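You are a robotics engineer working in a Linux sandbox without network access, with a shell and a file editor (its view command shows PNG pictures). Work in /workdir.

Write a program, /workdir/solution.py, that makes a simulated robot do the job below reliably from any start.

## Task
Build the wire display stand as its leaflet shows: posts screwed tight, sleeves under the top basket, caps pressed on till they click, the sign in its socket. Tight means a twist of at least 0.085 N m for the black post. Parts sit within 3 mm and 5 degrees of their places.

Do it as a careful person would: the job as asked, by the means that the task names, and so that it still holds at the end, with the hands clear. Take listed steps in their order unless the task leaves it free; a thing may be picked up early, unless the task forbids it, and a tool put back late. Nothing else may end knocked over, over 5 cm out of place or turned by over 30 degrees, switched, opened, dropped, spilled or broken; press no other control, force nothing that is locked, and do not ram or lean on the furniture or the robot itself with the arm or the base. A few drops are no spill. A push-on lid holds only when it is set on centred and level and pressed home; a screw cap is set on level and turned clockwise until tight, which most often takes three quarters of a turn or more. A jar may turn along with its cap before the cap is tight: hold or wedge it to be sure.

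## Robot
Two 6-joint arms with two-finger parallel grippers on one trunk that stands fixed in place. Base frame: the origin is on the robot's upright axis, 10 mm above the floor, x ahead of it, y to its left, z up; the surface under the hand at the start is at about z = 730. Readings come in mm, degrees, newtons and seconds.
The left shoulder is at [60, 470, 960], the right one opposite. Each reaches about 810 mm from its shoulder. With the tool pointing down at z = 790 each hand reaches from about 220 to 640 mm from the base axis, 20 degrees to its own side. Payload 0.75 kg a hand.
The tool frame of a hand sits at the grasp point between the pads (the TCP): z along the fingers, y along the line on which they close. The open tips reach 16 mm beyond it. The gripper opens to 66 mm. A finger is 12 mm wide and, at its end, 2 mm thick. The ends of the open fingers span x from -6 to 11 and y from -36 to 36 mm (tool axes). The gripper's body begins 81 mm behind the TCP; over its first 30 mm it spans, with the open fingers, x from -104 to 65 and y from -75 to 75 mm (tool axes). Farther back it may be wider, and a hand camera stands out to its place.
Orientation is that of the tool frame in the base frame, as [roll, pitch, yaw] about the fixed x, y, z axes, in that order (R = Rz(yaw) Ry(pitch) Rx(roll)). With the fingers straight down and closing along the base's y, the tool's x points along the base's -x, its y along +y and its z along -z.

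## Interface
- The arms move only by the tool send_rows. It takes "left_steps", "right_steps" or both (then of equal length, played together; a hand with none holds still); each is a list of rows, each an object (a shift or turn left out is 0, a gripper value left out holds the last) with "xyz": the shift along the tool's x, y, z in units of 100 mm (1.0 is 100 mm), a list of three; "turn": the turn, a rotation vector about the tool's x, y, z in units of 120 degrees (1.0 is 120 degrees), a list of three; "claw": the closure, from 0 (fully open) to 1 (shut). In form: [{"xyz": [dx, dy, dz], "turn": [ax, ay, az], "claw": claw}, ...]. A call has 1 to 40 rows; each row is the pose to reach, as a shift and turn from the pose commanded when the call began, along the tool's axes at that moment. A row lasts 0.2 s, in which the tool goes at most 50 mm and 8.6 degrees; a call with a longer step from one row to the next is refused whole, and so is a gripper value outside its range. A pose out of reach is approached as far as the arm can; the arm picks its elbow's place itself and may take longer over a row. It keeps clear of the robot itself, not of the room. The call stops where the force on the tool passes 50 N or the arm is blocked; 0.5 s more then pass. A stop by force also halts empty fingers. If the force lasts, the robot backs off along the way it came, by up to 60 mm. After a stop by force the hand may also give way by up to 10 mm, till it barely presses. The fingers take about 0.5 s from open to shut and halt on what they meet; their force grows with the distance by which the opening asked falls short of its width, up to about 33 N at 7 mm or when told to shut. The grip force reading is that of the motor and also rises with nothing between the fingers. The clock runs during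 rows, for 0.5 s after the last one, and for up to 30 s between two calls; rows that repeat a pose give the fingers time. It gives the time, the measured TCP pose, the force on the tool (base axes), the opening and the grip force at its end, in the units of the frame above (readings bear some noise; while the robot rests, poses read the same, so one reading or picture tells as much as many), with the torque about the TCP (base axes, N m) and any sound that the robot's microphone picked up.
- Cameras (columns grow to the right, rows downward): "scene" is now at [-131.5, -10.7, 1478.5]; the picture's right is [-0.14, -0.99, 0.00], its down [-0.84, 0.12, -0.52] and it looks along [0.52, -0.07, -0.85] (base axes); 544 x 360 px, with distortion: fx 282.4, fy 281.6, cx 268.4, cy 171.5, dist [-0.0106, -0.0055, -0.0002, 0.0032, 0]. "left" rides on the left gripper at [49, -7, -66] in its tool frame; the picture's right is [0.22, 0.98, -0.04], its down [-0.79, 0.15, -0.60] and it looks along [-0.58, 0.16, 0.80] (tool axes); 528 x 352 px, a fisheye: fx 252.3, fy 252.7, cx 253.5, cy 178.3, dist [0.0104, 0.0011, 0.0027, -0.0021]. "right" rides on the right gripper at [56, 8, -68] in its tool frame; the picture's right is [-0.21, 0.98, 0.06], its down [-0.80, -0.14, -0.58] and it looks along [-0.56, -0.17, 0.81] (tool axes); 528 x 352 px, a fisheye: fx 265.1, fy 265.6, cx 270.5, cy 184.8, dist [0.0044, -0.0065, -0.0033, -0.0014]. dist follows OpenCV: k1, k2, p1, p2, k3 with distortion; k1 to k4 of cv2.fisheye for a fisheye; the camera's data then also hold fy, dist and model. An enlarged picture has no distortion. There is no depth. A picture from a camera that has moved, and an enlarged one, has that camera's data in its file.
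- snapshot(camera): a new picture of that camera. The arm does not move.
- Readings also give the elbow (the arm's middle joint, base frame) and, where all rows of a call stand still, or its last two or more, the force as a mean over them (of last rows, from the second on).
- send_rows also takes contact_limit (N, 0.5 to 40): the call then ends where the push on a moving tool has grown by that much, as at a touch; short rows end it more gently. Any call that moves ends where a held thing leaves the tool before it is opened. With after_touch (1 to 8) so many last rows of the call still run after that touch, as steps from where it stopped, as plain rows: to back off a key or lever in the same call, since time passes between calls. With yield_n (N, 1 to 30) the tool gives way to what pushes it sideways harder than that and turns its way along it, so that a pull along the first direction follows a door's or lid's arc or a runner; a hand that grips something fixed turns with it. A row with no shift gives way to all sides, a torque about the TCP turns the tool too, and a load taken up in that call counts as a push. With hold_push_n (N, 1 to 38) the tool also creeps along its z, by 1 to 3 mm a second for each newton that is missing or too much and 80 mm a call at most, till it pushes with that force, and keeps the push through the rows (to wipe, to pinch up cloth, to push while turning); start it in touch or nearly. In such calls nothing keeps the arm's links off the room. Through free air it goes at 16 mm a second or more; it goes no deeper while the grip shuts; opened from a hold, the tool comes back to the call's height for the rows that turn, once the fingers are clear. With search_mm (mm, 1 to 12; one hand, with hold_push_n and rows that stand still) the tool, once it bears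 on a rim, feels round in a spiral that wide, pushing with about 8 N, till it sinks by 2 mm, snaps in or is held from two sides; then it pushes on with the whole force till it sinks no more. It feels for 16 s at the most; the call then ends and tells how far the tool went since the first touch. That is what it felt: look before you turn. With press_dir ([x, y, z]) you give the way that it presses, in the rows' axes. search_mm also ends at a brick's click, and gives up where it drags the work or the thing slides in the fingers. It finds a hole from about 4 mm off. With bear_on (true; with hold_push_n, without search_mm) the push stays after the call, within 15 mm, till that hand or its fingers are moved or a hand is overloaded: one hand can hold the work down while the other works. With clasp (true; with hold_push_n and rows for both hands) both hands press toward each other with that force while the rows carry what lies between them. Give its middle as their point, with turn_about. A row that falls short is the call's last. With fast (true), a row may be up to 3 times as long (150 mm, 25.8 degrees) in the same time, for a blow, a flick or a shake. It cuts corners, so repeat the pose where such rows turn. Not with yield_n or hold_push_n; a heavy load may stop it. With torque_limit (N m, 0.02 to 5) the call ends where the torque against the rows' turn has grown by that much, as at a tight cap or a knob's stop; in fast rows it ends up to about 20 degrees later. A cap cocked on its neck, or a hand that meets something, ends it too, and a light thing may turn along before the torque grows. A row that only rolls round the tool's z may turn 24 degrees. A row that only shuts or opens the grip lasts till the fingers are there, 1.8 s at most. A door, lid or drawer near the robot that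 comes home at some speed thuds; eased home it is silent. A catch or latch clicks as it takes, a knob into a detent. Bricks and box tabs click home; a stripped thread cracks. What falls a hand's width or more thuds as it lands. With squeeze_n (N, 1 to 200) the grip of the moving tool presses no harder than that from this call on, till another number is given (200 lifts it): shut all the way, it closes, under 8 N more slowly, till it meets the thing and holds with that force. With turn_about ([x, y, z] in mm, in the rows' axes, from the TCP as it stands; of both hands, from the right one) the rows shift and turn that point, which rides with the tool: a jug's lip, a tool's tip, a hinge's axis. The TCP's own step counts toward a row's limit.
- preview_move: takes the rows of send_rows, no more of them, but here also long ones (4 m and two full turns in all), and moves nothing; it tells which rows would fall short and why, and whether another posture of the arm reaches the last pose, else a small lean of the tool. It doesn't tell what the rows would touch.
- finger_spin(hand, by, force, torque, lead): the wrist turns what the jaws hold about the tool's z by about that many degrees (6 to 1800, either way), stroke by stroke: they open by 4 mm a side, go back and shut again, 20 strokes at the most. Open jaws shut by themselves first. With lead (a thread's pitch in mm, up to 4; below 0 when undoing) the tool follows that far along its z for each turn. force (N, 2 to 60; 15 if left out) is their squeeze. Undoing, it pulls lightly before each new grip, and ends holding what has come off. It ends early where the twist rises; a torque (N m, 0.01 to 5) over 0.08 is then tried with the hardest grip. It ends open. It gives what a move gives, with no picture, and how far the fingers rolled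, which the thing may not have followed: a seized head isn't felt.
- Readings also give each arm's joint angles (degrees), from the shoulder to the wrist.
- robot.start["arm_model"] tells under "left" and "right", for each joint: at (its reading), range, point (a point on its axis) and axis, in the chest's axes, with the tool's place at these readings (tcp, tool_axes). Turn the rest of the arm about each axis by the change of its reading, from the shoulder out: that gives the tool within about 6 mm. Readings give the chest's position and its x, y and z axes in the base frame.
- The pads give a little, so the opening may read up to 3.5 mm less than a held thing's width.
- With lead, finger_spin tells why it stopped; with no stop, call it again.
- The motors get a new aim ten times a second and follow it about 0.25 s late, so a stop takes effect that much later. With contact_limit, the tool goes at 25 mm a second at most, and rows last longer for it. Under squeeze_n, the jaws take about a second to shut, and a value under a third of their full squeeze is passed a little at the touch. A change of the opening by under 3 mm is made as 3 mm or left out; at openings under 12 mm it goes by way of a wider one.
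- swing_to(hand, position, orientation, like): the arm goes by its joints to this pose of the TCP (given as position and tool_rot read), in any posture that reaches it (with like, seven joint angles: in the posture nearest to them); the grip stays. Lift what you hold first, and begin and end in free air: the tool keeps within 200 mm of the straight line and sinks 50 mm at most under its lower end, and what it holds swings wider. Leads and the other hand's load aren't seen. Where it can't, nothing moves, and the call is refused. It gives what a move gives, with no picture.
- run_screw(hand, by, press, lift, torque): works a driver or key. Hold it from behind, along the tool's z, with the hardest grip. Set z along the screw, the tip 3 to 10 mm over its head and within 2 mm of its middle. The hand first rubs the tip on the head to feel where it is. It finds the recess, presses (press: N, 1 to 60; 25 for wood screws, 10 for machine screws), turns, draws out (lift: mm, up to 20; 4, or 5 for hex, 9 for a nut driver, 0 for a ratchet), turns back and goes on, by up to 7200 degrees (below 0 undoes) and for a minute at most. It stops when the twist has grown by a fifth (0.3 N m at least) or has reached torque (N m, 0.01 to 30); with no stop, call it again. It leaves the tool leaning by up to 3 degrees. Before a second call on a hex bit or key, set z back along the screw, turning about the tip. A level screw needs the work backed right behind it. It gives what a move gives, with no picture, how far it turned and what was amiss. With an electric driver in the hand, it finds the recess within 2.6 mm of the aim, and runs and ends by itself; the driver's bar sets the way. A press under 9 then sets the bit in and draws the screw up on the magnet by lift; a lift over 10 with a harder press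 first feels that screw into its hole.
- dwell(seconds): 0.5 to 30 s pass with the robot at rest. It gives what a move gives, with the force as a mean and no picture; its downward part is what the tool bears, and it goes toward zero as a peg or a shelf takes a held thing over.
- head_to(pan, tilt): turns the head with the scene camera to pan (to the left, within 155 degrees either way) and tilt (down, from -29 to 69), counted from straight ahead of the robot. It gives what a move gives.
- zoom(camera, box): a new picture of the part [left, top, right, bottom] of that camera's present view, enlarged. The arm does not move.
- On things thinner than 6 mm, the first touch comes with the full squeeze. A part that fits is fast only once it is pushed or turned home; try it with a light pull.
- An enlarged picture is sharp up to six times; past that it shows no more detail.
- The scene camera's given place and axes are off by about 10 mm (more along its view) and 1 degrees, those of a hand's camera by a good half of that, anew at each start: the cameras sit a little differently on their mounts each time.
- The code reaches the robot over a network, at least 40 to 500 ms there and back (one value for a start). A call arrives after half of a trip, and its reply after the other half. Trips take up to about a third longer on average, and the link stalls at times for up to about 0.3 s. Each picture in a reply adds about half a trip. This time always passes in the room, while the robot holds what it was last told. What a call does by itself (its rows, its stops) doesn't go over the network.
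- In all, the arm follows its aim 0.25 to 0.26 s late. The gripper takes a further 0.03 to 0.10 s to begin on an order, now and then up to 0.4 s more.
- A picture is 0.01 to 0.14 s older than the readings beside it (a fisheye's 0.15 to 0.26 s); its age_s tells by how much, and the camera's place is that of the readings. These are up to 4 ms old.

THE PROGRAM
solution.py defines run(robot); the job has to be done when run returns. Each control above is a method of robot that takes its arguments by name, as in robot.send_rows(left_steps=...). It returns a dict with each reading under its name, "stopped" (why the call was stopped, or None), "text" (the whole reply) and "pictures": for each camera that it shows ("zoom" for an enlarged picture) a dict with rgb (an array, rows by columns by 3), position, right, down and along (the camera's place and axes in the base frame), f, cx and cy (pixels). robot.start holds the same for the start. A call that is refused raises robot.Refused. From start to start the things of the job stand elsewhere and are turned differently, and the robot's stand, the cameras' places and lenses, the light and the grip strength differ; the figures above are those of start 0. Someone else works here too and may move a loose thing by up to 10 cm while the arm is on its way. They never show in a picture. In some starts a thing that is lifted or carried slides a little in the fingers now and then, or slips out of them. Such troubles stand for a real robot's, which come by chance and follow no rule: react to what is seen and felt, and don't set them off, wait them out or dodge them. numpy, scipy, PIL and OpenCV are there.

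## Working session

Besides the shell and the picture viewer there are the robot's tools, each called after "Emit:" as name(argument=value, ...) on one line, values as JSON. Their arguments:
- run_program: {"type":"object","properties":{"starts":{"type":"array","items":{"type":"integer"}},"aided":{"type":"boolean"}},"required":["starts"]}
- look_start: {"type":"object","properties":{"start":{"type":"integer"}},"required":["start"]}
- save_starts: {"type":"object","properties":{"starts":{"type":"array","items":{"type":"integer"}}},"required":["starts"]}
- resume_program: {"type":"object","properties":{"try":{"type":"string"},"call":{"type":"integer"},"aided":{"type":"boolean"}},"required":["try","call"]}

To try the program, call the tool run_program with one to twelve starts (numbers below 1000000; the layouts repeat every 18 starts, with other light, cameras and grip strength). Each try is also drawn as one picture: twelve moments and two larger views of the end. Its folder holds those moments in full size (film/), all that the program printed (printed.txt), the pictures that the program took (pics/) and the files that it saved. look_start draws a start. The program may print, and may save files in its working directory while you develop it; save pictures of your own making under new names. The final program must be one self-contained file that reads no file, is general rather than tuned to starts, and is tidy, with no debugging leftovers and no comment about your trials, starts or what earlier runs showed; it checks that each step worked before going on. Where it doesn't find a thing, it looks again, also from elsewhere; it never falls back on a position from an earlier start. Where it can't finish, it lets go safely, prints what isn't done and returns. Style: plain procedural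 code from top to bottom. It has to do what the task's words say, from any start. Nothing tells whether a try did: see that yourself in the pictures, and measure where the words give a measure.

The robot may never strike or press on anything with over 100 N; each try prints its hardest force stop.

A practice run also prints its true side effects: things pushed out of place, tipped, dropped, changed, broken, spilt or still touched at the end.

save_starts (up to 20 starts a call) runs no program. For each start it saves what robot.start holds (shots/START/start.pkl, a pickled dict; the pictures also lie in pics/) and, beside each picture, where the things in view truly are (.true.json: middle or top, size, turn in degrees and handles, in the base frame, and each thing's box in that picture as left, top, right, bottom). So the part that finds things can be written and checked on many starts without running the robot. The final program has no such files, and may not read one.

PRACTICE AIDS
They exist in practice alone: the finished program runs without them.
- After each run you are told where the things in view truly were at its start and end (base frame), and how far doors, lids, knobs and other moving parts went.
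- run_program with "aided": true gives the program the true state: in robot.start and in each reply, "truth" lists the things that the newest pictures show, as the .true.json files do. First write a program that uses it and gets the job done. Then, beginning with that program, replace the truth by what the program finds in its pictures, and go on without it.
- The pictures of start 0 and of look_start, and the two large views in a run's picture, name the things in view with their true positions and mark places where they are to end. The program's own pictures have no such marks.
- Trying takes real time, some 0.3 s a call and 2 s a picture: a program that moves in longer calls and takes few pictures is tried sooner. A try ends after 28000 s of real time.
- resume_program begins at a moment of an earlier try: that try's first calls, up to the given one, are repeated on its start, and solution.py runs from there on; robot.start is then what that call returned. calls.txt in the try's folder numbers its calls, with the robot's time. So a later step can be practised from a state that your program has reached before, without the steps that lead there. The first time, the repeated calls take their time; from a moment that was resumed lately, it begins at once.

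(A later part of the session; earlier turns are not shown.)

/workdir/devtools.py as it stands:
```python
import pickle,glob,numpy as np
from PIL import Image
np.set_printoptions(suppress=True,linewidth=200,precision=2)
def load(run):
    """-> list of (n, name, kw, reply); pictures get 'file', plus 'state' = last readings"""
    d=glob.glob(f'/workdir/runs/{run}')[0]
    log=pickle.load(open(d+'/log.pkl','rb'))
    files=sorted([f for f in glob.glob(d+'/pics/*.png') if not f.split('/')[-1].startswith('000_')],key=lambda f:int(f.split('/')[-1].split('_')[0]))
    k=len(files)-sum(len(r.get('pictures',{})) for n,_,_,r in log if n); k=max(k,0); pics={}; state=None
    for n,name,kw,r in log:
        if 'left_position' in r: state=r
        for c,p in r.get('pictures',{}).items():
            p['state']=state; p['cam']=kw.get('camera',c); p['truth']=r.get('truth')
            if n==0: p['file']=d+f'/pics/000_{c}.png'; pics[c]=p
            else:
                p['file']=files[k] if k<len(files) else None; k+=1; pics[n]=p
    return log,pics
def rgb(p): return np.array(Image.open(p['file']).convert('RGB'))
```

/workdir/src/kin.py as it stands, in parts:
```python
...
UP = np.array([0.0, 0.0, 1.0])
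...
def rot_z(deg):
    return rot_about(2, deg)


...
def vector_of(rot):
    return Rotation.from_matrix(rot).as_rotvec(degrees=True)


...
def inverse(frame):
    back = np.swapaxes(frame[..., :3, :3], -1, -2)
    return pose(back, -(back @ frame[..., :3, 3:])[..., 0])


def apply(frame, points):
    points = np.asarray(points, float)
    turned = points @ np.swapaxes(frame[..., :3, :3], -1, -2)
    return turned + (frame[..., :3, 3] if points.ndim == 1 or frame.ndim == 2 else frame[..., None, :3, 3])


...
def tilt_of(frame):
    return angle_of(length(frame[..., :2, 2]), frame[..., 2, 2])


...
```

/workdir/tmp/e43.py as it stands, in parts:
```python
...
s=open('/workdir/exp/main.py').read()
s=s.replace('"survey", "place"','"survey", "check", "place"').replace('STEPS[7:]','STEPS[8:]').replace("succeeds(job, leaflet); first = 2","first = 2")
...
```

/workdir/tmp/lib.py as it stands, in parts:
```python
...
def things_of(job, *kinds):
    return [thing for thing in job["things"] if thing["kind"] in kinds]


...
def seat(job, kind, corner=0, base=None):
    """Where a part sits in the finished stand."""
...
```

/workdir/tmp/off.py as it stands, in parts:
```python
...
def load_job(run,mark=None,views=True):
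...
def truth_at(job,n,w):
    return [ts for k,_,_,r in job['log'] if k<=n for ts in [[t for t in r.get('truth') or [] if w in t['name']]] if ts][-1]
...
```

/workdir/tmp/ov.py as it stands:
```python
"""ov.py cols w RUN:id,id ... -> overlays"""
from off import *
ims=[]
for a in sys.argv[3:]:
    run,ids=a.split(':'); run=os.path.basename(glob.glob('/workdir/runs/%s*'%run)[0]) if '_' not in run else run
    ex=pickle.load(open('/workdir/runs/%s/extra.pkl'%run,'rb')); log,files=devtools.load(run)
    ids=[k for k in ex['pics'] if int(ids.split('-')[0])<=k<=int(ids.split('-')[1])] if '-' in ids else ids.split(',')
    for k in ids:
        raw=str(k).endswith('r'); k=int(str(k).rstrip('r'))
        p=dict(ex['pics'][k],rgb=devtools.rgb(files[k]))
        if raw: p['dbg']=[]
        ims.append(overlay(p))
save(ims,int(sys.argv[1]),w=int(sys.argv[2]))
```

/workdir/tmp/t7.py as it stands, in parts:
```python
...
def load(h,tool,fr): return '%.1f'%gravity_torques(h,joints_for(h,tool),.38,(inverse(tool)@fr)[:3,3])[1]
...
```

```bash
cd /workdir && cat src/vis.py; cat tmp/r1.py; cat tmp/off.py
```

```text
# ---------------------------------------------------------------- pictures

# Cross sections of a finger: z, least and most x, inner and outer y from the pad.
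FINGER_SECTIONS = np.array([[16.5, -3.5, 8.5, 0, 2.5], [-5, -10, 14, 0, 11], [-55, -26, 27, 4, 31], [-75, -28, 29, 4, 37]])


def middle_pixel(pic):
    return np.array([pic["cx"], pic["cy"]]) - (0.75 if pic.get("model") == "fisheye" else 0.5)


def project(pic, points):
    """Pixels of points given in the camera's frame."""
    x, y, z = points[..., 0], points[..., 1], points[..., 2]
    if pic.get("model") == "fisheye":
        off = np.maximum(np.hypot(x, y), 1e-9)
        angle = np.minimum(np.arctan2(off, z), 1.45)
        gain = angle * np.polyval(np.append(pic["dist"][::-1], 1.0), angle ** 2) / off
    else:
        gain = 1.0 / np.maximum(z, 0.15 * np.hypot(x, y) + 1e-9)
    return np.stack([pic["f"] * gain * x, pic.get("fy", pic["f"]) * gain * y], -1) + middle_pixel(pic)


def rays(pic, pixels):
    """Unit directions, in the camera's frame, through these pixels."""
    pixels = np.asarray(pixels, float) - middle_pixel(pic)
    x, y = pixels[..., 0] / pic["f"], pixels[..., 1] / pic.get("fy", pic["f"])
    if pic.get("model") != "fisheye":
        return unit(np.stack([x, y, np.ones_like(x)], -1))
    angle = bent = np.maximum(np.hypot(x, y), 1e-9)
    for _ in range(6):
        angle = bent / np.polyval(np.append(pic["dist"][::-1], 1.0), np.minimum(angle, 1.45) ** 2)
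    return np.stack([np.sin(angle) * x / bent, np.sin(angle) * y / bent, np.cos(angle)], -1)


def pixels_of(pic, points):
    return project(pic, apply(inverse(pic["pose"]), points))


def sample(image, pixels, outside=None):
    """The image's values at these pixels; beyond its border, the given value or else the nearest one."""
    flat = np.asarray(pixels, np.float32).reshape(-1, 2)
    padded = np.zeros((-(-max(len(flat), 1) // 1000) * 1000, 2), np.float32)
    padded[:len(flat)] = flat
    out = cv2.remap(image, padded.reshape(-1, 1000, 2), None, cv2.INTER_LINEAR, borderValue=outside or 0,
                    borderMode=cv2.BORDER_REPLICATE if outside is None else cv2.BORDER_CONSTANT)
    return out.reshape((-1,) + image.shape[2:])[:len(flat)].reshape(np.shape(pixels)[:-1] + image.shape[2:])


def disc(radius):
    return cv2.getStructuringElement(cv2.MORPH_ELLIPSE, (2 * int(radius) + 1,) * 2)


def hidden_pixels(pic, mount):
    """Mask of the hand's own fingers and of the fisheye's dark corners."""
    mask = np.zeros(pic["rgb"].shape[:2], np.uint8)
    if pic.get("model") == "fisheye":
        mask = cv2.circle(mask + 255, (int(pic["cx"]), int(pic["cy"])), 262, 0, -1)
    for side in (1, -1):
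        for first, last in zip(FINGER_SECTIONS, FINGER_SECTIONS[1:]):
            points = [[x, side * (pic["width"] / 2 + y), z] for z, least, most, *ys in np.linspace(first, last, 6)
                      for x in np.linspace(least, most, 4) for y in ys]
            pixels = np.round(project(pic, apply(inverse(mount), points))).astype(np.int32)
            cv2.fillConvexPoly(mask, cv2.convexHull(pixels), 255)
    return cv2.dilate(mask, disc(1 + pic["f"] / 150))


def locate_camera(job, pic):
    arm = job[pic["hand"]]
    pic["tool"] = forward(pic["hand"], pic["q"] + joint_errors(arm["errors"], pic["gravity"], pic["way"]))
    pic["pose"] = pic["tool"] @ arm["mount"]
    pic["hidden"] = hidden_pixels(pic, arm["mount"])
    for ball in placed_balls(inverse(pic["pose"]), pic["other arm"]):
        if ball[2] > 1.5 * ball[3]:
            pixels = project(pic, ball[:3] + 1.15 * ball[3] * unit(grid(*[(-1, 0, 1)] * 3)))
            cv2.fillConvexPoly(pic["hidden"], cv2.convexHull(np.round(pixels).astype(np.int32)), 255)
    return pic


def take_picture(job, hand, points=None, least=45):
    """A picture from a hand's camera: the whole view, or enlarged round the given points."""
    arm = job[hand]
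    rest(job)
    if points is None:
        pic = job["robot"].snapshot(camera=hand)["pictures"][hand]
    else:
        size = np.array(arm["lens"]["rgb"].shape[1::-1])
        pixels = project(arm["lens"], apply(inverse(true_tool(job, hand) @ arm["mount"]), np.reshape(points, (-1, 3))))
        pixels = np.clip(pixels, 0, size)
        half = np.clip(np.ptp(pixels, axis=0).max() / 2 + 12, least, 140)
        middle = np.clip((pixels.min(0) + pixels.max(0)) / 2, half + np.array([30, 0]), size - half - [30, 0])
        pic = job["robot"].zoom(camera=hand, box=[int(v) for v in (*(middle - half), *(middle + half))])["pictures"]["zoom"]
    pic["n"] = job["robot"].n  #dev
    other = OTHER[hand]
    pic["other arm"] = arm_balls(other, true_joints(job, other), hand_balls(job, other, job[other]["width"]))
    return locate_camera(job, dict(pic, hand=hand, **{key: arm[key] for key in ("q", "way", "gravity", "width")}))


def tints(pic):
    """The picture's colours as shares of the blue table's, which takes out exposure and colour cast."""
    if "tints" not in pic:
        colours = cv2.GaussianBlur(pic["rgb"].astype(np.float32), (0, 0), 0.6) + 2
        some = colours[::4, ::4][pic["hidden"][::4, ::4] == 0]
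        blue = some[(some[:, 2] > 1.14 * some[:, 0]) & (some[:, 2] > 0.9 * some[:, 1]) & (some[:, 2] > 62)]
        if len(blue) < 0.03 * len(some):
            blue = np.percentile(some, 85, axis=0, keepdims=True) * [0.45, 0.6, 0.8]
        pic["tints"] = colours / np.percentile(blue, 60, axis=0).astype(np.float32)
    return pic["tints"]


def is_red(colours, least):
    red, green, blue = np.moveaxis(np.log(colours), -1, 0)
    return (red - green + 0.5 * np.maximum(blue - green, -0.9) > least) & (red > -0.3)


# ---------------------------------------------------------------- fitting shapes made of round rods to pictures

def moved(frame, rods):
    return np.hstack([apply(frame, rods[:, :3]), apply(frame, rods[:, 3:6]), rods[:, 6:]])


def circle_axes(rods):
    axis = unit(rods[:, 3:6] - rods[:, :3])
    across = unit(np.cross(axis, rods[:, :3] + [1e-4, 2e-4, 0.0]))
    return axis, across, np.cross(axis, across)


def silhouette(pic, shape, frame, fine=1):
    """Mask of the pixels that a shape covers at this pose in the camera's frame."""
    mask = np.zeros(np.array(pic["rgb"].shape[:2]) * fine, np.uint8)
    rods = moved(frame, shape[0])
    pieces = [apply(frame, np.linspace(line[:-1], line[1:], 5).reshape(-1, 3)) for line, _ in shape[1]]
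    _, across, toward = circle_axes(rods)
    turn = np.linspace(0, 2 * np.pi, 28, endpoint=False)[:, None]
    for one, ring in zip(rods, across[:, None] * np.cos(turn) + toward[:, None] * np.sin(turn)):
        t = np.linspace(0, 1, 2 + int(length(one[3:6] - one[:3]) / 30))[:, None, None]
        points = one[:3] + t * (one[3:6] - one[:3]) + ring * (one[6] + t * (one[7] - one[6]))
        pieces += list(np.hstack([points[:-1], points[1:]]))
    for points in pieces:
        if points[:, 2].min() > 5:
            pixels = np.round(((project(pic, points) + 0.5) * fine - 0.5) * 8).astype(np.int32)
            cv2.fillConvexPoly(mask, cv2.convexHull(pixels), 255, shift=3)
    return mask


def outline(pic, rods):
    """Points, tangents and outward normals along the contours of rods, as the camera sees them."""
    axis, across, toward = circle_axes(rods)
    span = length(rods[:, 3:6] - rods[:, :3])
    spacing = 2.5 * length(rods[:, :3] + rods[:, 3:6]) / pic["f"]
    slope = (rods[:, 7] - rods[:, 6]) / span
    level = -np.sum(rods[:, :3] * axis, axis=1)
    lean = (rods[:, 6] + slope * level) / np.maximum(-np.sum(rods[:, :3] * toward, axis=1), 1e-6)
    pieces = []
    counts = np.clip(np.round(span / spacing), 0, 70).astype(int)
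    i = np.repeat(np.arange(len(rods)), counts)
    t = np.concatenate([(np.arange(n) + 0.5) / max(n, 1) for n in counts])[:, None]
    s = np.clip(lean[i], -1, 1)[:, None]
    for side in (1.0, -1.0):
        out = side * across[i] * np.sqrt(1 - s ** 2) + toward[i] * s
        points = rods[i, :3] + t * span[i, None] * axis[i] + out * (rods[i, 6:7] + t * (rods[i, 7:8] - rods[i, 6:7]))
        pieces.append((points, unit(axis[i] + out * slope[i, None]), out, np.abs(lean[i]) < 1))
    counts = np.where(rods[:, 6] > 3.0, np.clip(2 * np.pi * rods[:, 6] / spacing, 16, 120), 0).astype(int)
    i = np.repeat(np.arange(len(rods)), counts)
    turn = np.concatenate([2 * np.pi * (np.arange(n) + 0.5) / max(n, 1) for n in counts])[:, None]
    out = across[i] * np.cos(turn) + toward[i] * np.sin(turn)
    for end, sign in ((0, -1.0), (1, 1.0)):
        points = rods[i, 3 * end:3 * end + 3] + out * rods[i, 6 + end, None]
        face_seen, wall_seen = sign * (level[i] - end * span[i]) > 0, np.sin(turn[:, 0]) > lean[i]
        pieces.append((points, np.cross(axis[i], out), out + sign * axis[i], face_seen != wall_seen))
    points, tangents, outward, real = (np.concatenate(piece) for piece in zip(*pieces))
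    normals = unit(np.cross(points, tangents))
    normals *= np.sign(np.sum(normals * outward, axis=1))[:, None]
    return points[real], tangents[real], normals[real]


def contour_pixels(pic, points, tangents, normals):
    """Pixels of contour points, the outward direction there, and the pixels to a millimetre."""
    pixels = project(pic, points)
    along = unit(project(pic, points + 0.1 * tangents) - pixels)
    out = np.stack([-along[:, 1], along[:, 0]], -1)
    gain = np.sum(out * (project(pic, points + 0.1 * normals) - pixels), axis=1) * 10
    return pixels, out * np.sign(gain)[:, None], np.abs(gain)


def visible_outline(pic, shape, frame, hidden):
    """The points of a shape's contour and of its faces' edges that are in view, with tangents and normals."""
    pieces = [np.zeros((3, 0, 3))]
    if len(shape[0]):
        contour = np.array(outline(pic, moved(frame, shape[0])))
        pixels, out, _ = contour_pixels(pic, *contour)
        own = silhouette(pic, shape, frame, 2)
        pieces.append(contour[:, np.all([sample(own, (pixels + gap * out) * 2 + 0.5) < 100 for gap in (1.5, 3.0)], axis=0)])
    for line, faces in shape[1]:
        line = apply(frame, line)
        for first, last in zip(line, line[1:]):
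            if np.sum(faces @ frame[:3, :3].T @ unit(first) < (-0.12 if len(shape[0]) else 0.0)) == 1:
                count = 1 + int(length(project(pic, last) - project(pic, first)) / 5)
                points = first + (last - first) * (np.arange(count)[:, None] + 0.5) / count
                tangents = np.tile(unit(last - first), (count, 1))
                pieces.append(np.array([points, tangents, unit(np.cross(points, tangents))]))
    contour = np.concatenate(pieces, axis=1)
    pixels, out, _ = contour_pixels(pic, *contour)
    keep = (contour[0, :, 2] > 15) & np.all((pixels > 4) & (pixels < np.array(hidden.shape[::-1]) - 5), axis=1)
    return contour[:, keep & (sample(hidden, pixels + 2 * out) < 100) & (sample(hidden, pixels - out) < 100)]


def find_edges(pic, image, points, tangents, normals, reach, contrast=0.03):
    """For each contour point, the plane through the camera and the nearest edge, and that edge's strength.

    In an image with one channel an edge is a rise outward; with more channels it is any change.
    """
    pixels, out, gain = contour_pixels(pic, points, tangents, normals)
    steps = np.arange(-np.ceil(reach) - 1.5, np.ceil(reach) + 1.6, 0.5)
    profile = sample(image, pixels[:, None] + steps[:, None] * out[:, None])
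    rise = (profile[:, 4:] + profile[:, 3:-1] - profile[:, 1:-3] - profile[:, :-4]) / 3
    rise = length(rise) if rise.ndim == 3 else rise
    before, here, after = rise[:, :-2], rise[:, 1:-1], rise[:, 2:]
    peak = (here >= before) & (here > after) & (here > contrast)
    best = np.argmax(peak * np.sqrt(np.abs(here)) * np.exp(-0.5 * (steps[3:-3] / (0.8 * reach)) ** 2), axis=1)
    row = np.arange(len(points))
    a, b, c = before[row, best], here[row, best], after[row, best]
    offset = steps[3:-3][best] + 0.25 * np.clip((a - c) / np.minimum(a - 2 * b + c, -1e-9), -1, 1)
    planes = unit(np.cross(rays(pic, pixels + offset[:, None] * out), tangents))
    planes *= (np.sign(np.sum(planes * normals, axis=1)) * gain)[:, None]
    return planes, peak[row, best] * np.clip(b / (3 * contrast), 0, 1)


def fit_shape(pic, image, shape, frame, doubt, reaches, hidden=None, start=None):
    """Move a shape from its expected pose (frame, in the camera's) till its contours lie on the image's edges.

    doubt is the covariance of that pose: turns, then shifts, in the shape's own axes. Returns the pose
    found, what the picture alone tells of it (an inverse covariance), and how many points found their edge.
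    """
    expected, frame = frame, frame if start is None else start
    trust = np.linalg.inv(doubt)
    blur = max(0.5, pic["f"] / length(frame[:3, 3]) * 0.12)
    for turn, reach in enumerate(reaches):
        if turn in (0, len(reaches) - 2):
            points, tangents, normals = visible_outline(pic, shape, frame, pic["hidden"] if hidden is None else hidden)
            if len(points) < 10:
                return {"pose": expected, "told": np.zeros((6, 6)), "share": 0.0, "count": 0}
            local = apply(inverse(frame), points), tangents @ frame[:3, :3], normals @ frame[:3, :3]
        planes, found = find_edges(pic, image, apply(frame, local[0]), local[1] @ frame[:3, :3].T,
                                   local[2] @ frame[:3, :3].T, max(reach, 3 * blur))
        swell = 0.0
        for spread in np.maximum(reach * np.array([0.7, 0.4, 0.25]), blur):
            error = np.sum(planes * apply(frame, local[0]), axis=1) + swell
            weight = found / (1 + (error / spread) ** 2) ** 2 / (1 + 4 * spread ** 2)
            turned = planes @ frame[:3, :3]
            slopes = np.hstack([np.radians(np.cross(local[0], turned)), turned, np.ones((len(error), 1))])
            told, pull = slopes.T @ (slopes * weight[:, None]), slopes.T @ (weight * error)
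            told[6, 6] += 2.0 / blur ** 2
            change = inverse(expected) @ frame
            pull += np.append(trust @ np.append(vector_of(change[:3, :3]), change[:3, 3]), 2.0 / blur ** 2 * swell)
            step = -np.linalg.solve(told + np.pad(trust, (0, 1)), pull)
            frame = frame @ pose(rot_of(step[:3]), step[3:6])
            swell += step[6]
    good = found * (np.abs(np.sum(planes * apply(frame, local[0]), axis=1) + swell) < 1.6 * blur)
    pic.setdefault("dbg", []).append((project(pic, apply(frame, local[0])), good > 0, swell))  #dev
    pic["close"] = np.mean(found * np.exp(-((np.sum(planes * apply(frame, local[0]), axis=1) + swell) / 0.9) ** 2))  #dev
    return {"pose": frame, "told": told[:6, :6] - np.outer(told[:6, 6], told[6, :6]) / told[6, 6],
            "share": good.mean(), "count": good.sum()}


def motion_in(frame):
    """The matrix that carries a small turn and shift over into the axes of the given frame."""
    back = frame[:3, :3].T
    return np.block([[back, np.zeros((3, 3))], [back @ np.radians(np.cross(np.eye(3), frame[:3, 3])).T, back]])


def doubt_of(degrees, millimetres, frame=np.eye(4)):
    """Covariance of a thing's pose from turns and shifts of the axes in which it has the given frame."""
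    return motion_in(frame) * np.append(np.broadcast_to(degrees, 3), np.broadcast_to(millimetres, 3)) ** 2.0 @ motion_in(frame).T


def redness(pic, points, hidden):
    """The share of these points, in the camera's frame, that show red or pink; those that are hidden count half."""
    pixels = project(pic, points)
    return np.where(sample(hidden, pixels, 255) < 100, is_red(sample(tints(pic), pixels), 0.3), 0.5).mean(-1)


def search_shape(pic, image, shape, paint, frame, doubt, hidden):
    """Among poses that the doubt allows, the one whose contours lie best on edges and whose paint lies best on red."""
    chance = np.random.default_rng(3)
    points, _, normals = visible_outline(pic, shape, frame, np.zeros_like(hidden))
    if len(points) < 10:
        return frame
    some = chance.permutation(len(points))[:160]
    gain = pic["f"] / np.median(length(points))
    points, normals = apply(inverse(frame), points[some]), normals[some] @ frame[:3, :3]
    slopes = np.hstack([np.radians(np.cross(points, normals)), normals])
    spread = np.sqrt(np.mean(np.sum(slopes @ doubt * slopes, axis=1)))
    root, best = np.linalg.cholesky(doubt), np.zeros((20, 6))
    for width in 1.2 * 0.5 ** np.arange(max(1, np.log2(spread / 0.12))):
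        gap = np.clip(0.35 * width * spread, 1.5 / gain, 2.5 + 1.5 / gain)
        smooth = cv2.GaussianBlur(image, (0, 0), 0.6 * gap * gain)
        draws = np.vstack([best, np.repeat(best, 30, axis=0) + width * chance.normal(size=(600, 6))])
        frames = frame @ pose(rot_of((draws @ root.T)[:, :3]), (draws @ root.T)[:, 3:])
        outer, inner = (project(pic, apply(frames, points + side * gap * normals)) for side in (1, -1))
        rise = sample(smooth, outer) - sample(smooth, inner)
        strength = np.tanh((length(rise) if rise.ndim == 3 else 2 * rise) / 0.6)
        scores = np.where(sample(hidden, inner, 255) < 100, strength, 0.2).mean(-1) - 0.004 * np.sum(draws ** 2, axis=1)
        if len(paint):
            scores += 0.7 * redness(pic, apply(frames, paint), hidden)
        best = draws[np.argsort(-scores)[:20]]
    return frames[np.argmax(scores)]


def search_level(pic, rods, frame, reach, swing, hidden):
    """The pose in a frame's plane, within a reach and a swing of it, that best lays a shelf's level wires on dark lines."""
    level, size, turns = rods[rods[:, 2] == rods[:, 5]], 135 + reach, np.arange(-swing, swing + 0.1, 0.75)
    cells = grid(*[np.arange(-size, size + 1)] * 2).reshape(2 * size + 1, -1, 2)
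    image = np.where(hidden, np.nan, tints(pic).max(-1))
    scores = np.zeros((len(turns), 2 * reach + 1, 2 * reach + 1), np.float32)
    for height in np.unique(level[:, 2]):
        plan = sample(image, project(pic, apply(frame, np.insert(cells, 2, height, axis=-1))), np.nan)
        for score, turn in zip(scores, turns):
            turned = cv2.warpAffine(plan, cv2.getRotationMatrix2D((size, size), -turn, 1.0), plan.shape)
            for axis in (0, 1):
                wires = level[(level[:, 2] == height) & (level[:, axis] != level[:, 3 + axis])]
                if len(wires):
                    dark = sum(np.tanh(np.nan_to_num(np.roll(turned, side, 1 - axis) - turned) / 0.2) for side in (3, -3))
                    sums = np.cumsum(dark, axis)
                    for sign, ends in ((-1, wires[:, :2]), (1, wires[:, 3:5])):
                        for i, j in np.round(ends).astype(int) + size - reach:
                            score += sign * sums[i:i + 2 * reach + 1, j:j + 2 * reach + 1]
    turn, x, y = np.unravel_index(scores.argmax(), scores.shape)
    return frame @ pose(rot_z(turns[turn])) @ shift([x - reach, y - reach, 0])


def covered_by(job, pic, things):
    """Mask of the pixels that the hand's fingers or these things take up."""
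    mask = np.zeros_like(pic["hidden"])
    for thing in things:
        mask |= silhouette(pic, shape_of(job, thing["kind"]), inverse(pic["pose"]) @ thing["pose"])
    return pic["hidden"] | cv2.dilate(mask, disc(2 + pic["f"] / 250))


def measure(job, pic, thing, doubt):
    """Fit a thing to a picture near where it is thought to be, leaving out what stands in front of it.

    The base is fitted together with the black parts that are fast on it.
    """
    def distance(one):
        return length(outer_points(job, one).mean(0) - pic["pose"][:3, 3]) - 100 * (one["state"] == "held")

    rods, lines = shape_of(job, thing["kind"])
    joined = [part for part in things_of(job, "post", "basket") if part["state"] == "fitted" and thing is job["base"]]
    for part in joined:
        rods = np.vstack([rods, moved(inverse(thing["pose"]) @ part["pose"], rods_of(job, part["kind"]))])
    in_front = [other for other in things_of(job, "basket", *WANTED) if not any(other is one for one in joined + [thing])
                and other["state"] != "lost" and distance(other) < distance(thing) + 150 * (thing["kind"] not in WANTED)]
    hidden = covered_by(job, pic, in_front)
    image = tints(pic) if thing["kind"] in WANTED else tints(pic).max(-1)
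    frame = inverse(pic["pose"]) @ thing["pose"]
    paint = np.reshape([points * job["scale"] for points, face in PAINT.get(thing["kind"], [])
                        if frame[:3, :3] @ face @ unit(apply(frame, points.mean(0))) < -0.25], (-1, 3))
    edge_on = thing["kind"] == "sign" and not len(paint)
    if edge_on:
        rods, lines = shape_of(job, "plate")
        hidden &= ~silhouette(pic, shape_of(job, "ridge"), frame) if job[pic["hand"]]["load"] is thing else 255
    starts = [search_shape(pic, image, (rods, lines), paint, frame, doubt, hidden)]
    if thing["kind"] not in WANTED and doubt[3, 3] > 12:
        starts.append(search_level(pic, rods_of(job, thing["kind"]), starts[0], 30, 6, hidden))
    fits = [fit_shape(pic, image, (rods, lines), frame, doubt, (6, 4, 2.5, 1.5, 1.5), hidden, start) for start in starts]
    fit = fits[-1] if fits[-1]["share"] > fits[0]["share"] + 0.05 else fits[0]
    if thing["kind"] == "sign" and not edge_on and redness(pic, apply(fit["pose"], paint), hidden) < 0.5:
        fit["share"] = 0.0
    return dict(fit, pose=pic["pose"] @ fit["pose"], sure=not edge_on)
from off import *
import re
for d in sorted(glob.glob('../runs/04[34]_start*')):
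    ns=[int(l.split()[0]) for l in open(d+'/notes.txt') if ' witness ' in l]
    if not ns: continue
    log=pickle.load(open(d+'/log.pkl','rb'))
    for n in ns:
        o=[]
        for k,name,kw,r in log:
            if k in (n-3,n-2,n+1,n+2,n+5):
                T={t['name']:t for t in r.get('truth') or []}
                if 'price sign' in T and 'top basket' in T:
                    b=T['top basket']; o.append('%d/%.0f'%(T['price sign']['tilt'],(rot_z(-b['yaw'])@(np.array(T['price sign']['centre'])-b['centre']))[1]-67.6*b['size'][0]/248))
        print(d[-9:],n,*o)
import os; os.environ['OMP_NUM_THREADS']='1'
import sys,pickle,zlib,glob,time,json
sys.path.insert(0,'/workdir')
import devtools, lib
from lib import *
from PIL import Image
np.set_printoptions(suppress=True,linewidth=200,precision=2,legacy='1.25')
lib.note=lambda job,*a: print(*['%.2f'%w if isinstance(w,(float,np.floating)) else w for w in a]) if job.get('verbose',1) else None
def load_job(run,mark=None,views=True):
    d=glob.glob(f'/workdir/runs/{run}')[0]
    ex=pickle.load(open(d+'/extra.pkl','rb'))
    n,blob=ex['marks'][mark or list(ex['marks'])[-1]]
    job=pickle.loads(zlib.decompress(blob)); job['views']=[]; job['n']=n
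    for h in HANDS: job[h]['lens']['rgb']=np.zeros(job[h]['lens']['shape'],np.uint8)
    log,files=devtools.load(run)
    job['log']=log; job['ex']=ex
    def pic(k):
        p=dict(ex['pics'][k]); p.setdefault('other arm',np.zeros((0,4))); p['rgb']=devtools.rgb(files[k]); return locate_camera(job,p)
    job['pic']=pic
    if views: job['views']=[pic(k) for k,p in ex['pics'].items() if p.get('model')=='fisheye' and k<=n]
    return job
def truths(job,upto=None):
    out=[]
    for n,name,kw,r in job['log']:
        if upto and n>upto: break
        for t in r.get('truth') or []:
            if 'centre' in t and not any(o['name']==t['name'] and np.allclose(o['centre'],t['centre'],atol=3) for o in out): out.append(t)
    return out
def save(ims,cols=3,name='/workdir/tmp/s.png',w=None):
    ims=[np.dstack([i]*3) if i.ndim==2 else i for i in ims]
    ims=[np.clip(i*255,0,255).astype(np.uint8) if i.dtype!=np.uint8 else i for i in ims]
    if w: ims=[cv2.resize(i,(w,int(i.shape[0]*w/i.shape[1])),interpolation=cv2.INTER_AREA) for i in ims]
    h=max(i.shape[0] for i in ims); w=max(i.shape[1] for i in ims)
    W=np.zeros((h*((len(ims)+cols-1)//cols),w*cols,3),np.uint8)
    for j,i in enumerate(ims): W[j//cols*h:,j%cols*w:][:i.shape[0],:i.shape[1]]=i
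    Image.fromarray(W).save(name)
def overlay(p,last=None):
    im=p['rgb'].copy()
    for px,good,sw in p.get('dbg',[])[-(last or 99):]:
        for q,g in zip(px,good): cv2.circle(im,(int(q[0]*8),int(q[1]*8)),8,(0,255,0) if g else (255,0,255),-1,shift=3)
    cv2.putText(im,'%d %s'%(p['n'],p['hand'][0]),(4,20),0,0.7,(255,255,0),2)
    return im
NAMES={'base':'stand base','basket':'top basket','sign':'price sign','post':'black post','sleeve':'tapered sleeve','cap':'post cap'}
def check(job,T):
    o={}
    for t in job['things']:
        c=np.array([u['centre'][:2] for u in T if u['name']==NAMES[t['kind']]]); d=t['pose'][:2,3]-c; o.setdefault(t['kind'],[]).append(d[np.argmin(length(d))])
    return ' '.join('%s%s'%(k,np.round(length(np.array(v))).astype(int)) for k,v in o.items())
def draw_plan(job,k=0.55,extra=()):
    W,H=int(1200*k),int(540*k); im=np.full((H,W,3),255,np.uint8)
    px=lambda p:(int((660-p[1])*k),int((790-p[0])*k))
    for sy in (470,-470): cv2.circle(im,px((60,sy)),int(568*k),(0,200,0),1)
    cv2.polylines(im,[np.array([px(apply(job['corner'],p)) for p in ([600,0,0],[0,0,0],[0,1200,0])])],False,(0,0,255),1)
    def dp(p,col):
        cx,cy,c,s,hx,hy,r,b,t=p
        if hx==0: cv2.circle(im,px((cx,cy)),int(r*k),col,-1)
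        else: cv2.polylines(im,[np.array([px((cx+c*hx*a-s*hy*b,cy+s*hx*a+c*hy*b)) for a,b in ((1,1),(1,-1),(-1,-1),(-1,1))])],True,col,1)
    for p in [q for f in job['fixtures'] for q in fixture_prisms(f)]: dp(p,(220,140,0))
    for t in job['things']:
        for p in thing_prisms(job,t['kind'],t['pose']): dp(p,{'cap':(255,0,0),'sleeve':(150,150,150),'sign':(255,0,0),'basket':(200,0,200)}.get(t['kind'],(0,0,0)))
    for kind,fr,col in extra:
        for p in thing_prisms(job,kind,fr): dp(p,col)
    cv2.rectangle(im,(0,0),(W-1,H-1),(0,0,0),1)
    return im

def state_at(job,n):
    """arms' readings as at call n"""
    for k,name,kw,r in job['log']:
        if n-12<=k<=n and 'left_position' in r: note_readings(job,r)
def truth_at(job,n,w):
    return [ts for k,_,_,r in job['log'] if k<=n for ts in [[t for t in r.get('truth') or [] if w in t['name']]] if ts][-1]
lib.mark=lambda *a:None
```

```bash
cd /workdir && cat src/motion.py | sed -n 1,204p; sed -n 1,60p src/plan.py
```

```text
# ---------------------------------------------------------------- reading and moving the arms

WEIGHT = {"base": 0.0, "basket": 0.38, "post": 0.03, "sleeve": 0.0, "cap": 0.0, "sign": 0.0}
SHOULDER_STRENGTH = 11.3        # N m of gravity against which a shoulder still rises


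def gravity_torques(hand, q, kg=0.0, centre=ORIGIN):
    """What each joint bears of the arm's weight and of a load, whose centre is given in the tool's frame."""
    tool, points, axes = chain(hand, q)
    shoulder, elbow, wrist = (points[..., k, :] for k in (1, 2, 3))
    masses = ((0.8, 0.35 * shoulder + 0.65 * elbow, 2), (0.75, (elbow + wrist) / 2, 3),
              (0.8, apply(tool, [-15.0, 0.0, -115.0]), 6), (kg, (tool @ shift(centre))[..., :3, 3], 6))
    return sum(-9.81e-3 * kg * np.cross(axes, place[..., None, :] - points)[..., 2] * (np.arange(6) < joints)
               for kg, place, joints in masses)


def burden(job, hand, q):
    load = job[hand]["load"]
    if load:
        return gravity_torques(hand, q, WEIGHT[load["kind"]], load["held"][:3, 3])
    return gravity_torques(hand, q, -job[hand].get("push", 0.0) / 9.81)


def note_readings(job, reply):
    """Keep both arms' readings; the pose reading sharpens the coarser joint readings."""
    for hand in HANDS:
        arm = job[hand]
        read = pose(Rotation.from_euler("xyz", reply[hand + "_tool_rot"], degrees=True).as_matrix(),
                    reply[hand + "_position"])
        q = np.delete(np.array(reply[hand + "_joint angles"], float), 2)
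        tool, slopes = jacobian(hand, q)
        weight = np.array([1, 1, 1, 2, 2, 2.0])
        q += np.linalg.lstsq(np.vstack([slopes * weight[:, None], 2 * np.eye(6)]),
                             np.append(pose_gap(read, tool) * weight, np.zeros(6)), rcond=None)[0]
        arm["way"] = np.clip(arm["way"] + (q - arm.get("q", q)) / 0.25, -1, 1)
        arm.update(q=q, read=read, width=reply[hand + "_width"], gravity=burden(job, hand, q),
                   force=np.array(reply[hand + "_wrist_force"]), torque=np.array(reply[hand + "_ft_torque"]))
    job.update(still=False, heard=job.get("heard", "") + str(reply.get("heard") or ""))
    return reply


def rest(job):
    """Let the arms come to rest, so that readings and pictures agree."""
    if not job["still"]:
        note_readings(job, job["robot"].dwell(seconds=0.5))
        job["still"] = True


def joint_errors(errors, gravity, way):
    """By how much the joints truly differ from their readings: offset, give under load, and play."""
    return errors[:6] + errors[6:12] * gravity + errors[12:18] * way


def true_joints(job, hand):
    arm = job[hand]
    return arm["q"] + joint_errors(arm["errors"], arm["gravity"], arm["way"])


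def true_tool(job, hand):
    return forward(hand, true_joints(job, hand))


def command_for(job, hand, q, way):
    """The command that leaves the soft joints truly at q when they arrive going this way (0: staying)."""
    arm, gravity = job[hand], burden(job, hand, q)
    sag = np.array([0, 0.155, 0.125, 0.75, 0.42, 0]) * gravity + arm["sag"]
    friction = np.array([0.11, 0.34 + 0.068 * abs(gravity[1]), 0.3 + 0.055 * abs(gravity[2]), 0.12, 0.22, 0.22]) + arm["friction"]
    friction[2] -= np.interp(q[2], (25, 35, 55), (0.45, 0.2, 0.0))      # a stretched elbow is shaken loose by the aim's jitter
    return q - joint_errors(arm["errors"], gravity, np.where(way, way, arm["way"])) - sag + way * friction


def swing_to_command(job, hand, command):
    goal = forward(hand, command)
    reply = note_readings(job, job["robot"].swing_to(
        hand=hand, position=goal[:3, 3].tolist(), like=np.insert(command, 2, 0.0).tolist(),
        orientation=Rotation.from_matrix(goal[:3, :3]).as_euler("xyz", degrees=True).tolist()))
    job[hand]["aim"] = command_for(job, hand, true_joints(job, hand), np.zeros(6)) if reply["stopped"] else command
    return reply


def play(job, hand, commands, opening=None, **options):
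    """Send joint commands as rows. Tells whether all of them were played."""
    arm = job[hand]
    filled, last = [], arm["aim"]
    for q in commands:
        gap = pose_gap(forward(hand, q), forward(hand, last))
        turn_limit = 23.0 if np.array_equal(q[:5], arm["aim"][:5]) and np.array_equal(q[:5], last[:5]) else 7.5
        count = int(max(1, np.ceil(length(gap[:3]) / 42), np.ceil(length(gap[3:]) / turn_limit),
                        np.ceil(np.abs(q - last).max() / 23)))
        filled += list(np.linspace(last, q, count + 1)[1:])
        last = q
    for first in range(0, len(filled), 40):
        batch = np.array(filled[first:first + 40])
        rows = [{"xyz": (step[:3, 3] / 100).tolist(), "turn": (vector_of(step[:3, :3]) / 120).tolist()}
                for step in inverse(forward(hand, arm["aim"])) @ forward(hand, batch)]
        if opening is not None:
            rows[0]["claw"] = float(np.clip(1 - opening / FULL_OPENING, 0, 1))
        reply = note_readings(job, job["robot"].send_rows(**{hand + "_steps": rows}, **options))
        arm["aim"] = batch[-1]
        if reply["stopped"]:
            note(job, "stop", reply["stopped"])  #dev
            arm["aim"] = command_for(job, hand, true_joints(job, hand), np.zeros(6))
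            return False
    return True


def follow(job, hand, path, learn=True, **options):
    """Lead the true joints along a path, allowing for sag and friction, and learn from where they end."""
    arm = job[hand]
    last, commands = true_joints(job, hand), []
    for q in path:
        way = np.sign(q - last) * (np.abs(q - last) > 0.02)
        commands.append(command_for(job, hand, q, way))
        last = q
    done = play(job, hand, commands, **options)
    if done and learn and abs(arm["force"][2]) < 12:
        miss = np.clip(true_joints(job, hand) - last, -0.8, 0.8) * [1, 1, 1, abs(last[4]) > 25, 1, 0]
        arm["sag"] = np.clip(arm["sag"] + 0.35 * miss, -1.5, 1.5)
        arm["friction"] = np.clip(arm["friction"] - 0.15 * miss * way, -0.1, 0.3)
    return done


def straight_joints(hand, q, goal, step, point=ORIGIN):
    """Joint angles along the straight way from q to the goal pose."""
    first = forward(hand, q)
    gap = pose_gap(goal, first)
    path = [q]
    for share in np.linspace(0, 1, int(max(length(gap[:3]) / step, length(gap[3:]) / 4.0)) + 2)[1:]:
        between = pose(rot_of(gap[3:] * share) @ first[:3, :3], first[:3, 3] + gap[:3] * share)
        path.append(solve_near(hand, between, path[-1], point))
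    return path[1:]


def glide(job, hand, goal, step=10.0, point=ORIGIN, **options):
    """Move the true tool along a straight line, step mm a row."""
    return follow(job, hand, straight_joints(hand, true_joints(job, hand), goal, step, point), **options)


def nudge(job, hand, wanted, point=ORIGIN, lever=0.0, learn=True, rows=1):
    """Shift and turn the tool a little, by as few joints as will do it, since each joint that moves adds its error.

    The shift is that of the given point of the tool; a degree of turn counts as lever millimetres.
    """
    q = true_joints(job, hand)
    weight = np.append([1.0, 1.0, 0.3], lever * np.array([0.3, 0.3, 1.0]))
    slopes = jacobian(hand, q, point)[1] * weight[:, None]
    choices = []
    for used in grid(*[(0, 1)] * 6):
        step = np.linalg.lstsq(np.vstack([slopes * used, 0.4 * np.eye(6)]), np.append(wanted * weight, np.zeros(6)), rcond=None)[0]
        cost = length(slopes @ step - wanted * weight) ** 2 + used @ [0.12, 0.1, 0.2, 0.6, 0.2, 0.1] + 0.4 * step @ step
        choices.append((cost, step))
    return follow(job, hand, np.linspace(q, q + min(choices, key=lambda choice: choice[0])[1], rows + 1)[1:], learn)


def settle(job, hand, goal, point=ORIGIN, within=0.8, height=1.5, tries=8, lever=0.0):
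    """Creep till a point of the tool stands where the goal pose puts it. Returns what is still missing."""
    for attempt in range(tries + 1):
        gap = pose_gap(goal, true_tool(job, hand), point)
        miss = max(np.hypot(length(gap[:2]), lever * gap[5]) / within, (abs(gap[2]) + lever * length(gap[3:5]) / 2) / height)
        aligned = length(gap[3:]) < 1.2 or attempt > 1
        if attempt == tries or job[hand]["force"][2] > 15 or (miss < max(1, attempt / 2.5) and aligned):
            return gap[:3]
        if aligned and length(gap[:3]) < 6:
            nudge(job, hand, gap, point, lever)
        else:
            glide(job, hand, goal, 6.0, point)


def swing(job, hand, q, halvings=3):
    """Go by the joints to the true angles q."""
    start = true_joints(job, hand)
    job[hand]["sag"] *= 0.5
    try:
        reply = swing_to_command(job, hand, command_for(job, hand, q, np.sign(np.round(q - start))))
    except job["robot"].Refused as refusal:
        if not halvings:
            raise Trouble("the %s arm cannot swing: %s" % (hand, refusal))
        swing(job, hand, (start + q) / 2, halvings - 1)
        swing(job, hand, q, halvings - 1)
        return
    if reply["stopped"]:
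        raise Trouble("the %s arm was stopped on its way: %s" % (hand, reply["stopped"]))


def travel(job, hand, goal):
    """Bring an arm to true joint angles by a clear way; slowly with the basket, or while the shoulder rises under strain."""
    load = job[hand]["load"]
    for q in route(job, hand, goal):
        start = true_joints(job, hand)
        path = np.linspace(start, q, 3 + int(np.abs((q - start) / [2, 2, 2, 5, 4, 6]).max()))[1:]
        slow = (burden(job, hand, path)[:, 1] > 8.5) & (q[1] < start[1] - 5) | bool(load and load["kind"] == "basket")
        if slow.any() and not follow(job, hand, path[:np.flatnonzero(slow)[-1] + 1]):
            raise Trouble("the %s arm was stopped on its way" % hand)
        swing(job, hand, q)
    rest(job)


def set_grip(job, hand, opening):
    """Open or shut the fingers, with the joints held midway in their friction so that the hand stays where it is."""
    job[hand]["asked"] = opening
    play(job, hand, [command_for(job, hand, true_joints(job, hand), np.zeros(6))], opening, squeeze_n=200)
    return job[hand]["width"]


# ---------------------------------------------------------------- planning how to take and set down things

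OPENING = {"post": 34.0, "sleeve": 38.0, "cap": 35.0, "sign": 22.0, "base": 32.0, "basket": 18.0}
LIFT = {"post": 42.0, "sleeve": 26.0, "cap": 22.0, "sign": 30.0, "base": 34.0, "basket": 36.0}
GRASP_HEIGHT = {"post": POST_LENGTH - 13, "sleeve": 17.5, "cap": 11.0, "sign": SIGN_TOP - 13, "base": STUD_FOOT - 5.5, "basket": 21.7}
PAD_DEPTH = {"post": 6.0, "sleeve": 8.5, "cap": 10.5, "sign": 5.0, "base": 10.5, "basket": -1.0}
ENTRY = {"post": STUD_TOP - STUD_FOOT, "sleeve": POST_LENGTH - RING_TOP, "basket": POST_LENGTH - RING_TOP - FLANGE,
         "cap": 9.0, "sign": 17.8}
LOOK_GAP = 18.0
RELAY_COST = 5.0
PASSING_COST = 3.0


def seat(job, kind, corner=0, base=None):
    """Where a part sits in the finished stand."""
    shelf = UP * (STUD_FOOT + RING_TOP + FLANGE)
    place = {"post": CORNERS[corner] + UP * STUD_FOOT, "sleeve": CORNERS[corner] + UP * (STUD_FOOT + RING_TOP),
             "cap": CORNERS[corner] + UP * (STUD_FOOT + POST_LENGTH - ENTRY["cap"]),
             "basket": shelf, "sign": shelf + SOCKET - UP * ENTRY["sign"]}
    if kind == "sign" and job["basket"]["state"] == "fitted":
        base = job["basket"]["pose"] @ shift(-shelf * job["scale"])
    return (job["work"] if base is None else base) @ shift(place[kind] * job["scale"])


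def later_obstacles(job, kind, ignore=(), corner=None):
    """What will stand in the way when a part of this kind goes on, but for the post at the given corner."""
    frames = [("base", job["work"])] + [("post", seat(job, "post", k)) for k in range(4) if k != corner and kind != "post"]
    if kind == "basket":
        frames += [("sleeve", seat(job, "sleeve", k)) for k in range(4)]
    else:
        frames.append(("basket", seat(job, "basket") if kind in ("cap", "sign") else job["work"] @ job["parking"]))
    if "board home" in job:
        frames.append(("sign", job["board home"] @ inverse(job["board"]["pose"]) @ things_of(job, "sign")[0]["pose"]))
    gone = things_of(job, "base", "basket") + [thing for thing in job["things"] if kind != "post"
                                               and (thing["kind"] == "post" or thing["state"] == "fitted")]
    return obstacles(job, gone + list(ignore)) + [one for kind, frame in frames for one in thing_prisms(job, kind, frame)]


def pads_of(kind):
    return np.array([2.5, 0.0, PAD_DEPTH[kind]])


def holds_of(job, kind):
    """The poses that a thing may have in the tool's frame, and how awkward each is."""
    if kind in ROUND:
        ways = grid((0,), (0,), (0,), np.arange(-60, 61, 4))
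    elif kind == "sign":
        ways = grid((0, -19, 19, -38, 38), (0,), (0,), np.arange(-56, 57, 4))
    elif kind == "base":
        ways = np.vstack([grid((x,), (y,), np.arange(0, 360, 15), np.arange(-48, 49, 6)) for x, y, _ in CORNERS])
    else:
        ways = np.vstack([grid(xs, (y,), headings, np.arange(-52, 53, 4))
                          for xs, y, headings in (((-110, 110), 0, (90, 270)), ((0,), -60, (0, 180)))])
    x, _, heading, tilt = ways.T
    tools = pose(tool_rot(heading, tilt), np.insert(ways[:, :2], 2, GRASP_HEIGHT[kind], axis=1) * job["scale"])
    holds = shift(pads_of(kind)) @ inverse(tools)
    return holds, (kind == "sign") * (x / 25) ** 2 + (kind == "base") * np.maximum(holds[:, 0, 3] / 60 + 0.7, 0) ** 2
```

```bash
cd /workdir/tmp && cat > r1.py <<'E'
from off import *
for d in sorted(glob.glob('../runs/04[34]_start*')):
    ns=[int(l.split()[0]) for l in open(d+'/notes.txt') if ' witness ' in l]
    if not ns: continue
    log=pickle.load(open(d+'/log.pkl','rb'))
    for n in ns:
        o=[]
        for k,name,kw,r in log:
            if k in (n,n+5):
                T={t['name']:t for t in r.get('truth') or []}
                if 'price sign' in T and 'top basket' in T:
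                    b=T['top basket']; s=T['price sign']; o.append('%s %s yaw %s |'%(s['tilt'],(rot_z(-b['yaw'])@(np.array(s['centre'])-b['centre']))-[0,67.6*b['size'][0]/248,0],(s['yaw']-b['yaw']+90)%180-90))
        print(d[-9:],n,*o)
print(s,b)
E
python r1.py; grep -A12 -h ' witness' ../runs/044_start116/notes.txt
```

```text
_start100 1291 0 [-0.13 -0.96 33.  ] yaw 0.0 | 0 [-0.13 -0.96 31.  ] yaw 0.0 |
_start101 1259 0 [-0.61 -0.3  30.  ] yaw 0.0 | 0 [-1.6  -0.42 30.  ] yaw 0.0 |
3_start92 1410 1 [ 0.77  0.54 32.  ] yaw 1.0 | 0 [ 0.77  0.54 32.  ] yaw 0.0 |
3_start93 1462 0 [-0.85 -0.83 32.  ] yaw 0.0 | 0 [-0.85 -0.83 30.  ] yaw 0.0 |
3_start94 1303 0 [-0.13  0.13 32.  ] yaw 0.0 | 0 [-1.13  0.12 30.  ] yaw 0.0 |
3_start95 1313 0 [ 0.   -0.15 31.  ] yaw 0.0 | 0 [ 0.   -0.15 30.  ] yaw 0.0 |
_start102 1381 0 [ 0.48  0.01 30.  ] yaw 0.0 | 0 [ 0.48  0.01 30.  ] yaw 0.0 |
_start103 1246 0 [-0.72 -1.14 31.  ] yaw 0.0 | 0 [-0.72 -1.14 31.  ] yaw 0.0 |
_start104 1313 0 [-0.34 -0.85 31.  ] yaw 0.0 | 0 [ 0.82 -0.85 31.  ] yaw 0.0 |
_start107 1245 0 [ 0.37 -1.4  32.  ] yaw 0.0 | 0 [ 0.37 -1.4  31.  ] yaw 0.0 |
_start109 1395 1 [-0.53 -0.18 31.  ] yaw 1.0 | 0 [-0.19 -1.12 31.  ] yaw 1.0 |
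_start114 1285 0 [-0.79 -0.77 31.  ] yaw 0.0 | 5 [-0.53  1.46 31.  ] yaw 0.0 |
_start114 1460 1 [-0.79 -0.77 31.  ] yaw 0.0 | 3 [-0.45 -1.7  31.  ] yaw 0.0 |
_start114 1530 0 [ 1.09 -0.08 31.  ] yaw 0.0 | 0 [ 1.09 -0.08 31.  ] yaw 0.0 |
_start115 1435 0 [-0.17 -0.44 31.  ] yaw 0.0 | 0 [-0.17 -0.44 30.  ] yaw 0.0 |
_start116 1714 3 [ 2.2  6.2 27. ] yaw 0.0 | 9 [  4.31 -27.11  81.  ] yaw 17.0 |
_start116 1773 3 [ 1.51 -1.77 32.  ] yaw -1.0 | 5 [ 0.42 -2.67 31.  ] yaw -1.0 |
_start117 1257 0 [-0.24 -0.2  31.  ] yaw -1.0 | 0 [-0.05 -1.18 31.  ] yaw -1.0 |
{'name': 'price sign', 'centre': [451.0, 54.0, 940.0], 'size': [95.0, 4.0, 72.0], 'yaw': -102.0, 'tilt': 0, 'foot_top_z': [904.0, 976.0]} {'name': 'top basket', 'centre': [389.0, 66.0, 909.0], 'size': [236.0, 140.0, 23.0], 'yaw': -101.0, 'tilt': 0, 'foot_top_z': [898.0, 921.0]}
1714 witness [ 1.25  7.06 -3.27]
1715 TROUBLE fit_part > insert <run_path>.Trouble: the sign has gone down beside its socket
1726 shelf base 0.64 [ 0.67  0.18 -0.73 -0.27 -0.36  0.07]
1727   fit 1727 base 0.89 1368 [-0.13  0.5   0.07] [-0.56 -0.56  2.34]
1730   fit 1730 sign 0.67 263 [ 0.26 -0.03  0.41] [ 0.02  0.04 -0.05]
1738   fit 1737 sign 0.67 287 [-0.03 -0.   -0.19] [ 0.   -0.01  0.01]
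1738   fit 1737 basket 0.83 315 [ 0.02 -0.03 -0.05] [-1.55 -0.75 -0.73]
1738   fit 1738 sign 0.78 38 [-0.14  0.42 -0.04] [-1.08 -0.28  0.63]
1738   fit 1738 basket 0.86 734 [ 0.15 -0.06  0.08] [ 0.1  -0.89  0.76]
1742   fit 1741 sign 0.58 251 [0.   0.01 0.07] [ 0.02 -0.02  0.07]
1742   fit 1741 basket 0.77 306 [ 0.01 -0.04 -0.06] [-0.05 -0.32 -0.7 ]
1742   fit 1742 sign 0.75 94 [-0.1 -0.4 -0.3] [-0.82 -0.03  0.55]
1742   fit 1742 basket 0.86 741 [ 0.11 -0.07  0.09] [ 1.6  -0.32  0.86]
--
1773 witness [-0.44  1.14  0.53]
1778   fit 1777 sign 0.79 322 [-2.37  0.67  0.01] [ 0.58  3.77 -1.45]
1778   fit 1777 basket 0.66 296 [ 0.   -0.08 -0.18] [-1.59 -4.28 -0.85]
1778   fit 1778 sign 0.74 205 [-2.39  0.38 -0.46] [-0.5  -0.57 -1.1 ]
1778   fit 1778 basket 0.87 739 [0.11 0.06 0.07] [ 0.07 -0.21  0.18]
1778 placed sign [ 1.34 -0.58  2.53]
1778 MARK on-sign0
1778 MARK sign0
```

```bash
cd /workdir/tmp && cat > r3.py <<'E'
from off import *
for d in sorted(glob.glob('../runs/04[34]_start*')):
    run=d.split('/')[-1]
    try: job=load_job(run,'on-sign0',False)
    except KeyError: continue
    s=things_of(job,'sign')[0]
    fr=inverse(seat(job,'sign'))@s['pose']
    T=truth_at(job,job['n'],'price sign')[0]
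    print(run,job['n'],'foot',fr[:3,3],'top',apply(fr,UP*73),'rot',vector_of(fr[:3,:3]),'basket tilt %.2f'%tilt_of(job['basket']['pose']),T['tilt'])
E
python r3.py; grep -h -e 'placed sign' -e 'second look sign' ../runs/044_start114/notes.txt;  python ov.py 2 520 044_start116:1777 044_start116:1778
```

```text
043_start100 1296 foot [ 0.48 -0.16  0.35] top [ 0.62 -0.77 73.35] rot [ 0.48  0.11 -0.15] basket tilt 0.42 0
043_start101 1264 foot [-0.12  1.53 -0.22] top [-0.24 -0.42 72.76] rot [ 1.53 -0.09 -0.06] basket tilt 0.22 0
043_start92 1415 foot [0.48 1.16 0.5 ] top [ 0.53  0.65 73.49] rot [0.4  0.03 0.13] basket tilt 0.16 0
043_start93 1467 foot [-0.41  1.69 -0.11] top [-0.42 -0.73 72.85] rot [ 1.9  -0.01 -0.08] basket tilt 0.21 0
043_start94 1308 foot [ 0.08  2.8  -0.11] top [-0.3  -0.02 72.83] rot [ 2.22 -0.29 -0.36] basket tilt 0.12 0
043_start95 1318 foot [-0.54  0.81  0.21] top [-0.49  0.63 73.21] rot [ 0.14  0.03 -0.01] basket tilt 0.13 0
044_start102 1386 foot [-0.19  0.67  0.24] top [-0.14  0.51 73.24] rot [0.13 0.04 0.01] basket tilt 0.31 0
044_start103 1251 foot [-0.11 -0.05  0.43] top [-0.11 -0.06 73.43] rot [ 0.01  0.   -0.05] basket tilt 0.21 0
044_start104 1318 foot [ 0.17 -0.06  0.08] top [ 0.12 -0.05 73.08] rot [-0.01 -0.04 -0.03] basket tilt 0.13 0
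044_start107 1250 foot [ 0.05 -0.4   0.65] top [ 0.07 -0.89 73.64] rot [0.38 0.02 0.01] basket tilt 0.25 0
044_start109 1400 foot [0.5  0.31 0.12] top [ 0.5  -0.47 73.12] rot [  -0.01    0.95 -179.88] basket tilt 0.22 0
044_start114 1535 foot [ 0.94 -1.83  1.1 ] top [ 0.81  0.88 74.05] rot [-2.13 -0.1  -0.08] basket tilt 0.46 0
044_start115 1440 foot [-0.18 -0.04  0.55] top [-0.21 -0.33 73.55] rot [ 0.23 -0.02 -0.2 ] basket tilt 0.33 0
044_start116 1778 foot [ 0.06  1.34 -0.58] top [ 0.17 -1.89 72.35] rot [  0.15  -3.97 179.64] basket tilt 0.40 5
044_start117 1262 foot [-0.73 -0.13  0.35] top [-0.75 -0.29 73.35] rot [ 0.12 -0.01 -0.24] basket tilt 0.11 0
1290 placed sign [0.95 0.58 4.77]
1298 second look sign True [0.53 0.74 4.42]
1465 placed sign [ 3.16 -1.13  3.6 ]
1473 second look sign True [1.67 0.51 4.39]
1535 placed sign [2.06 1.1  2.13]
```

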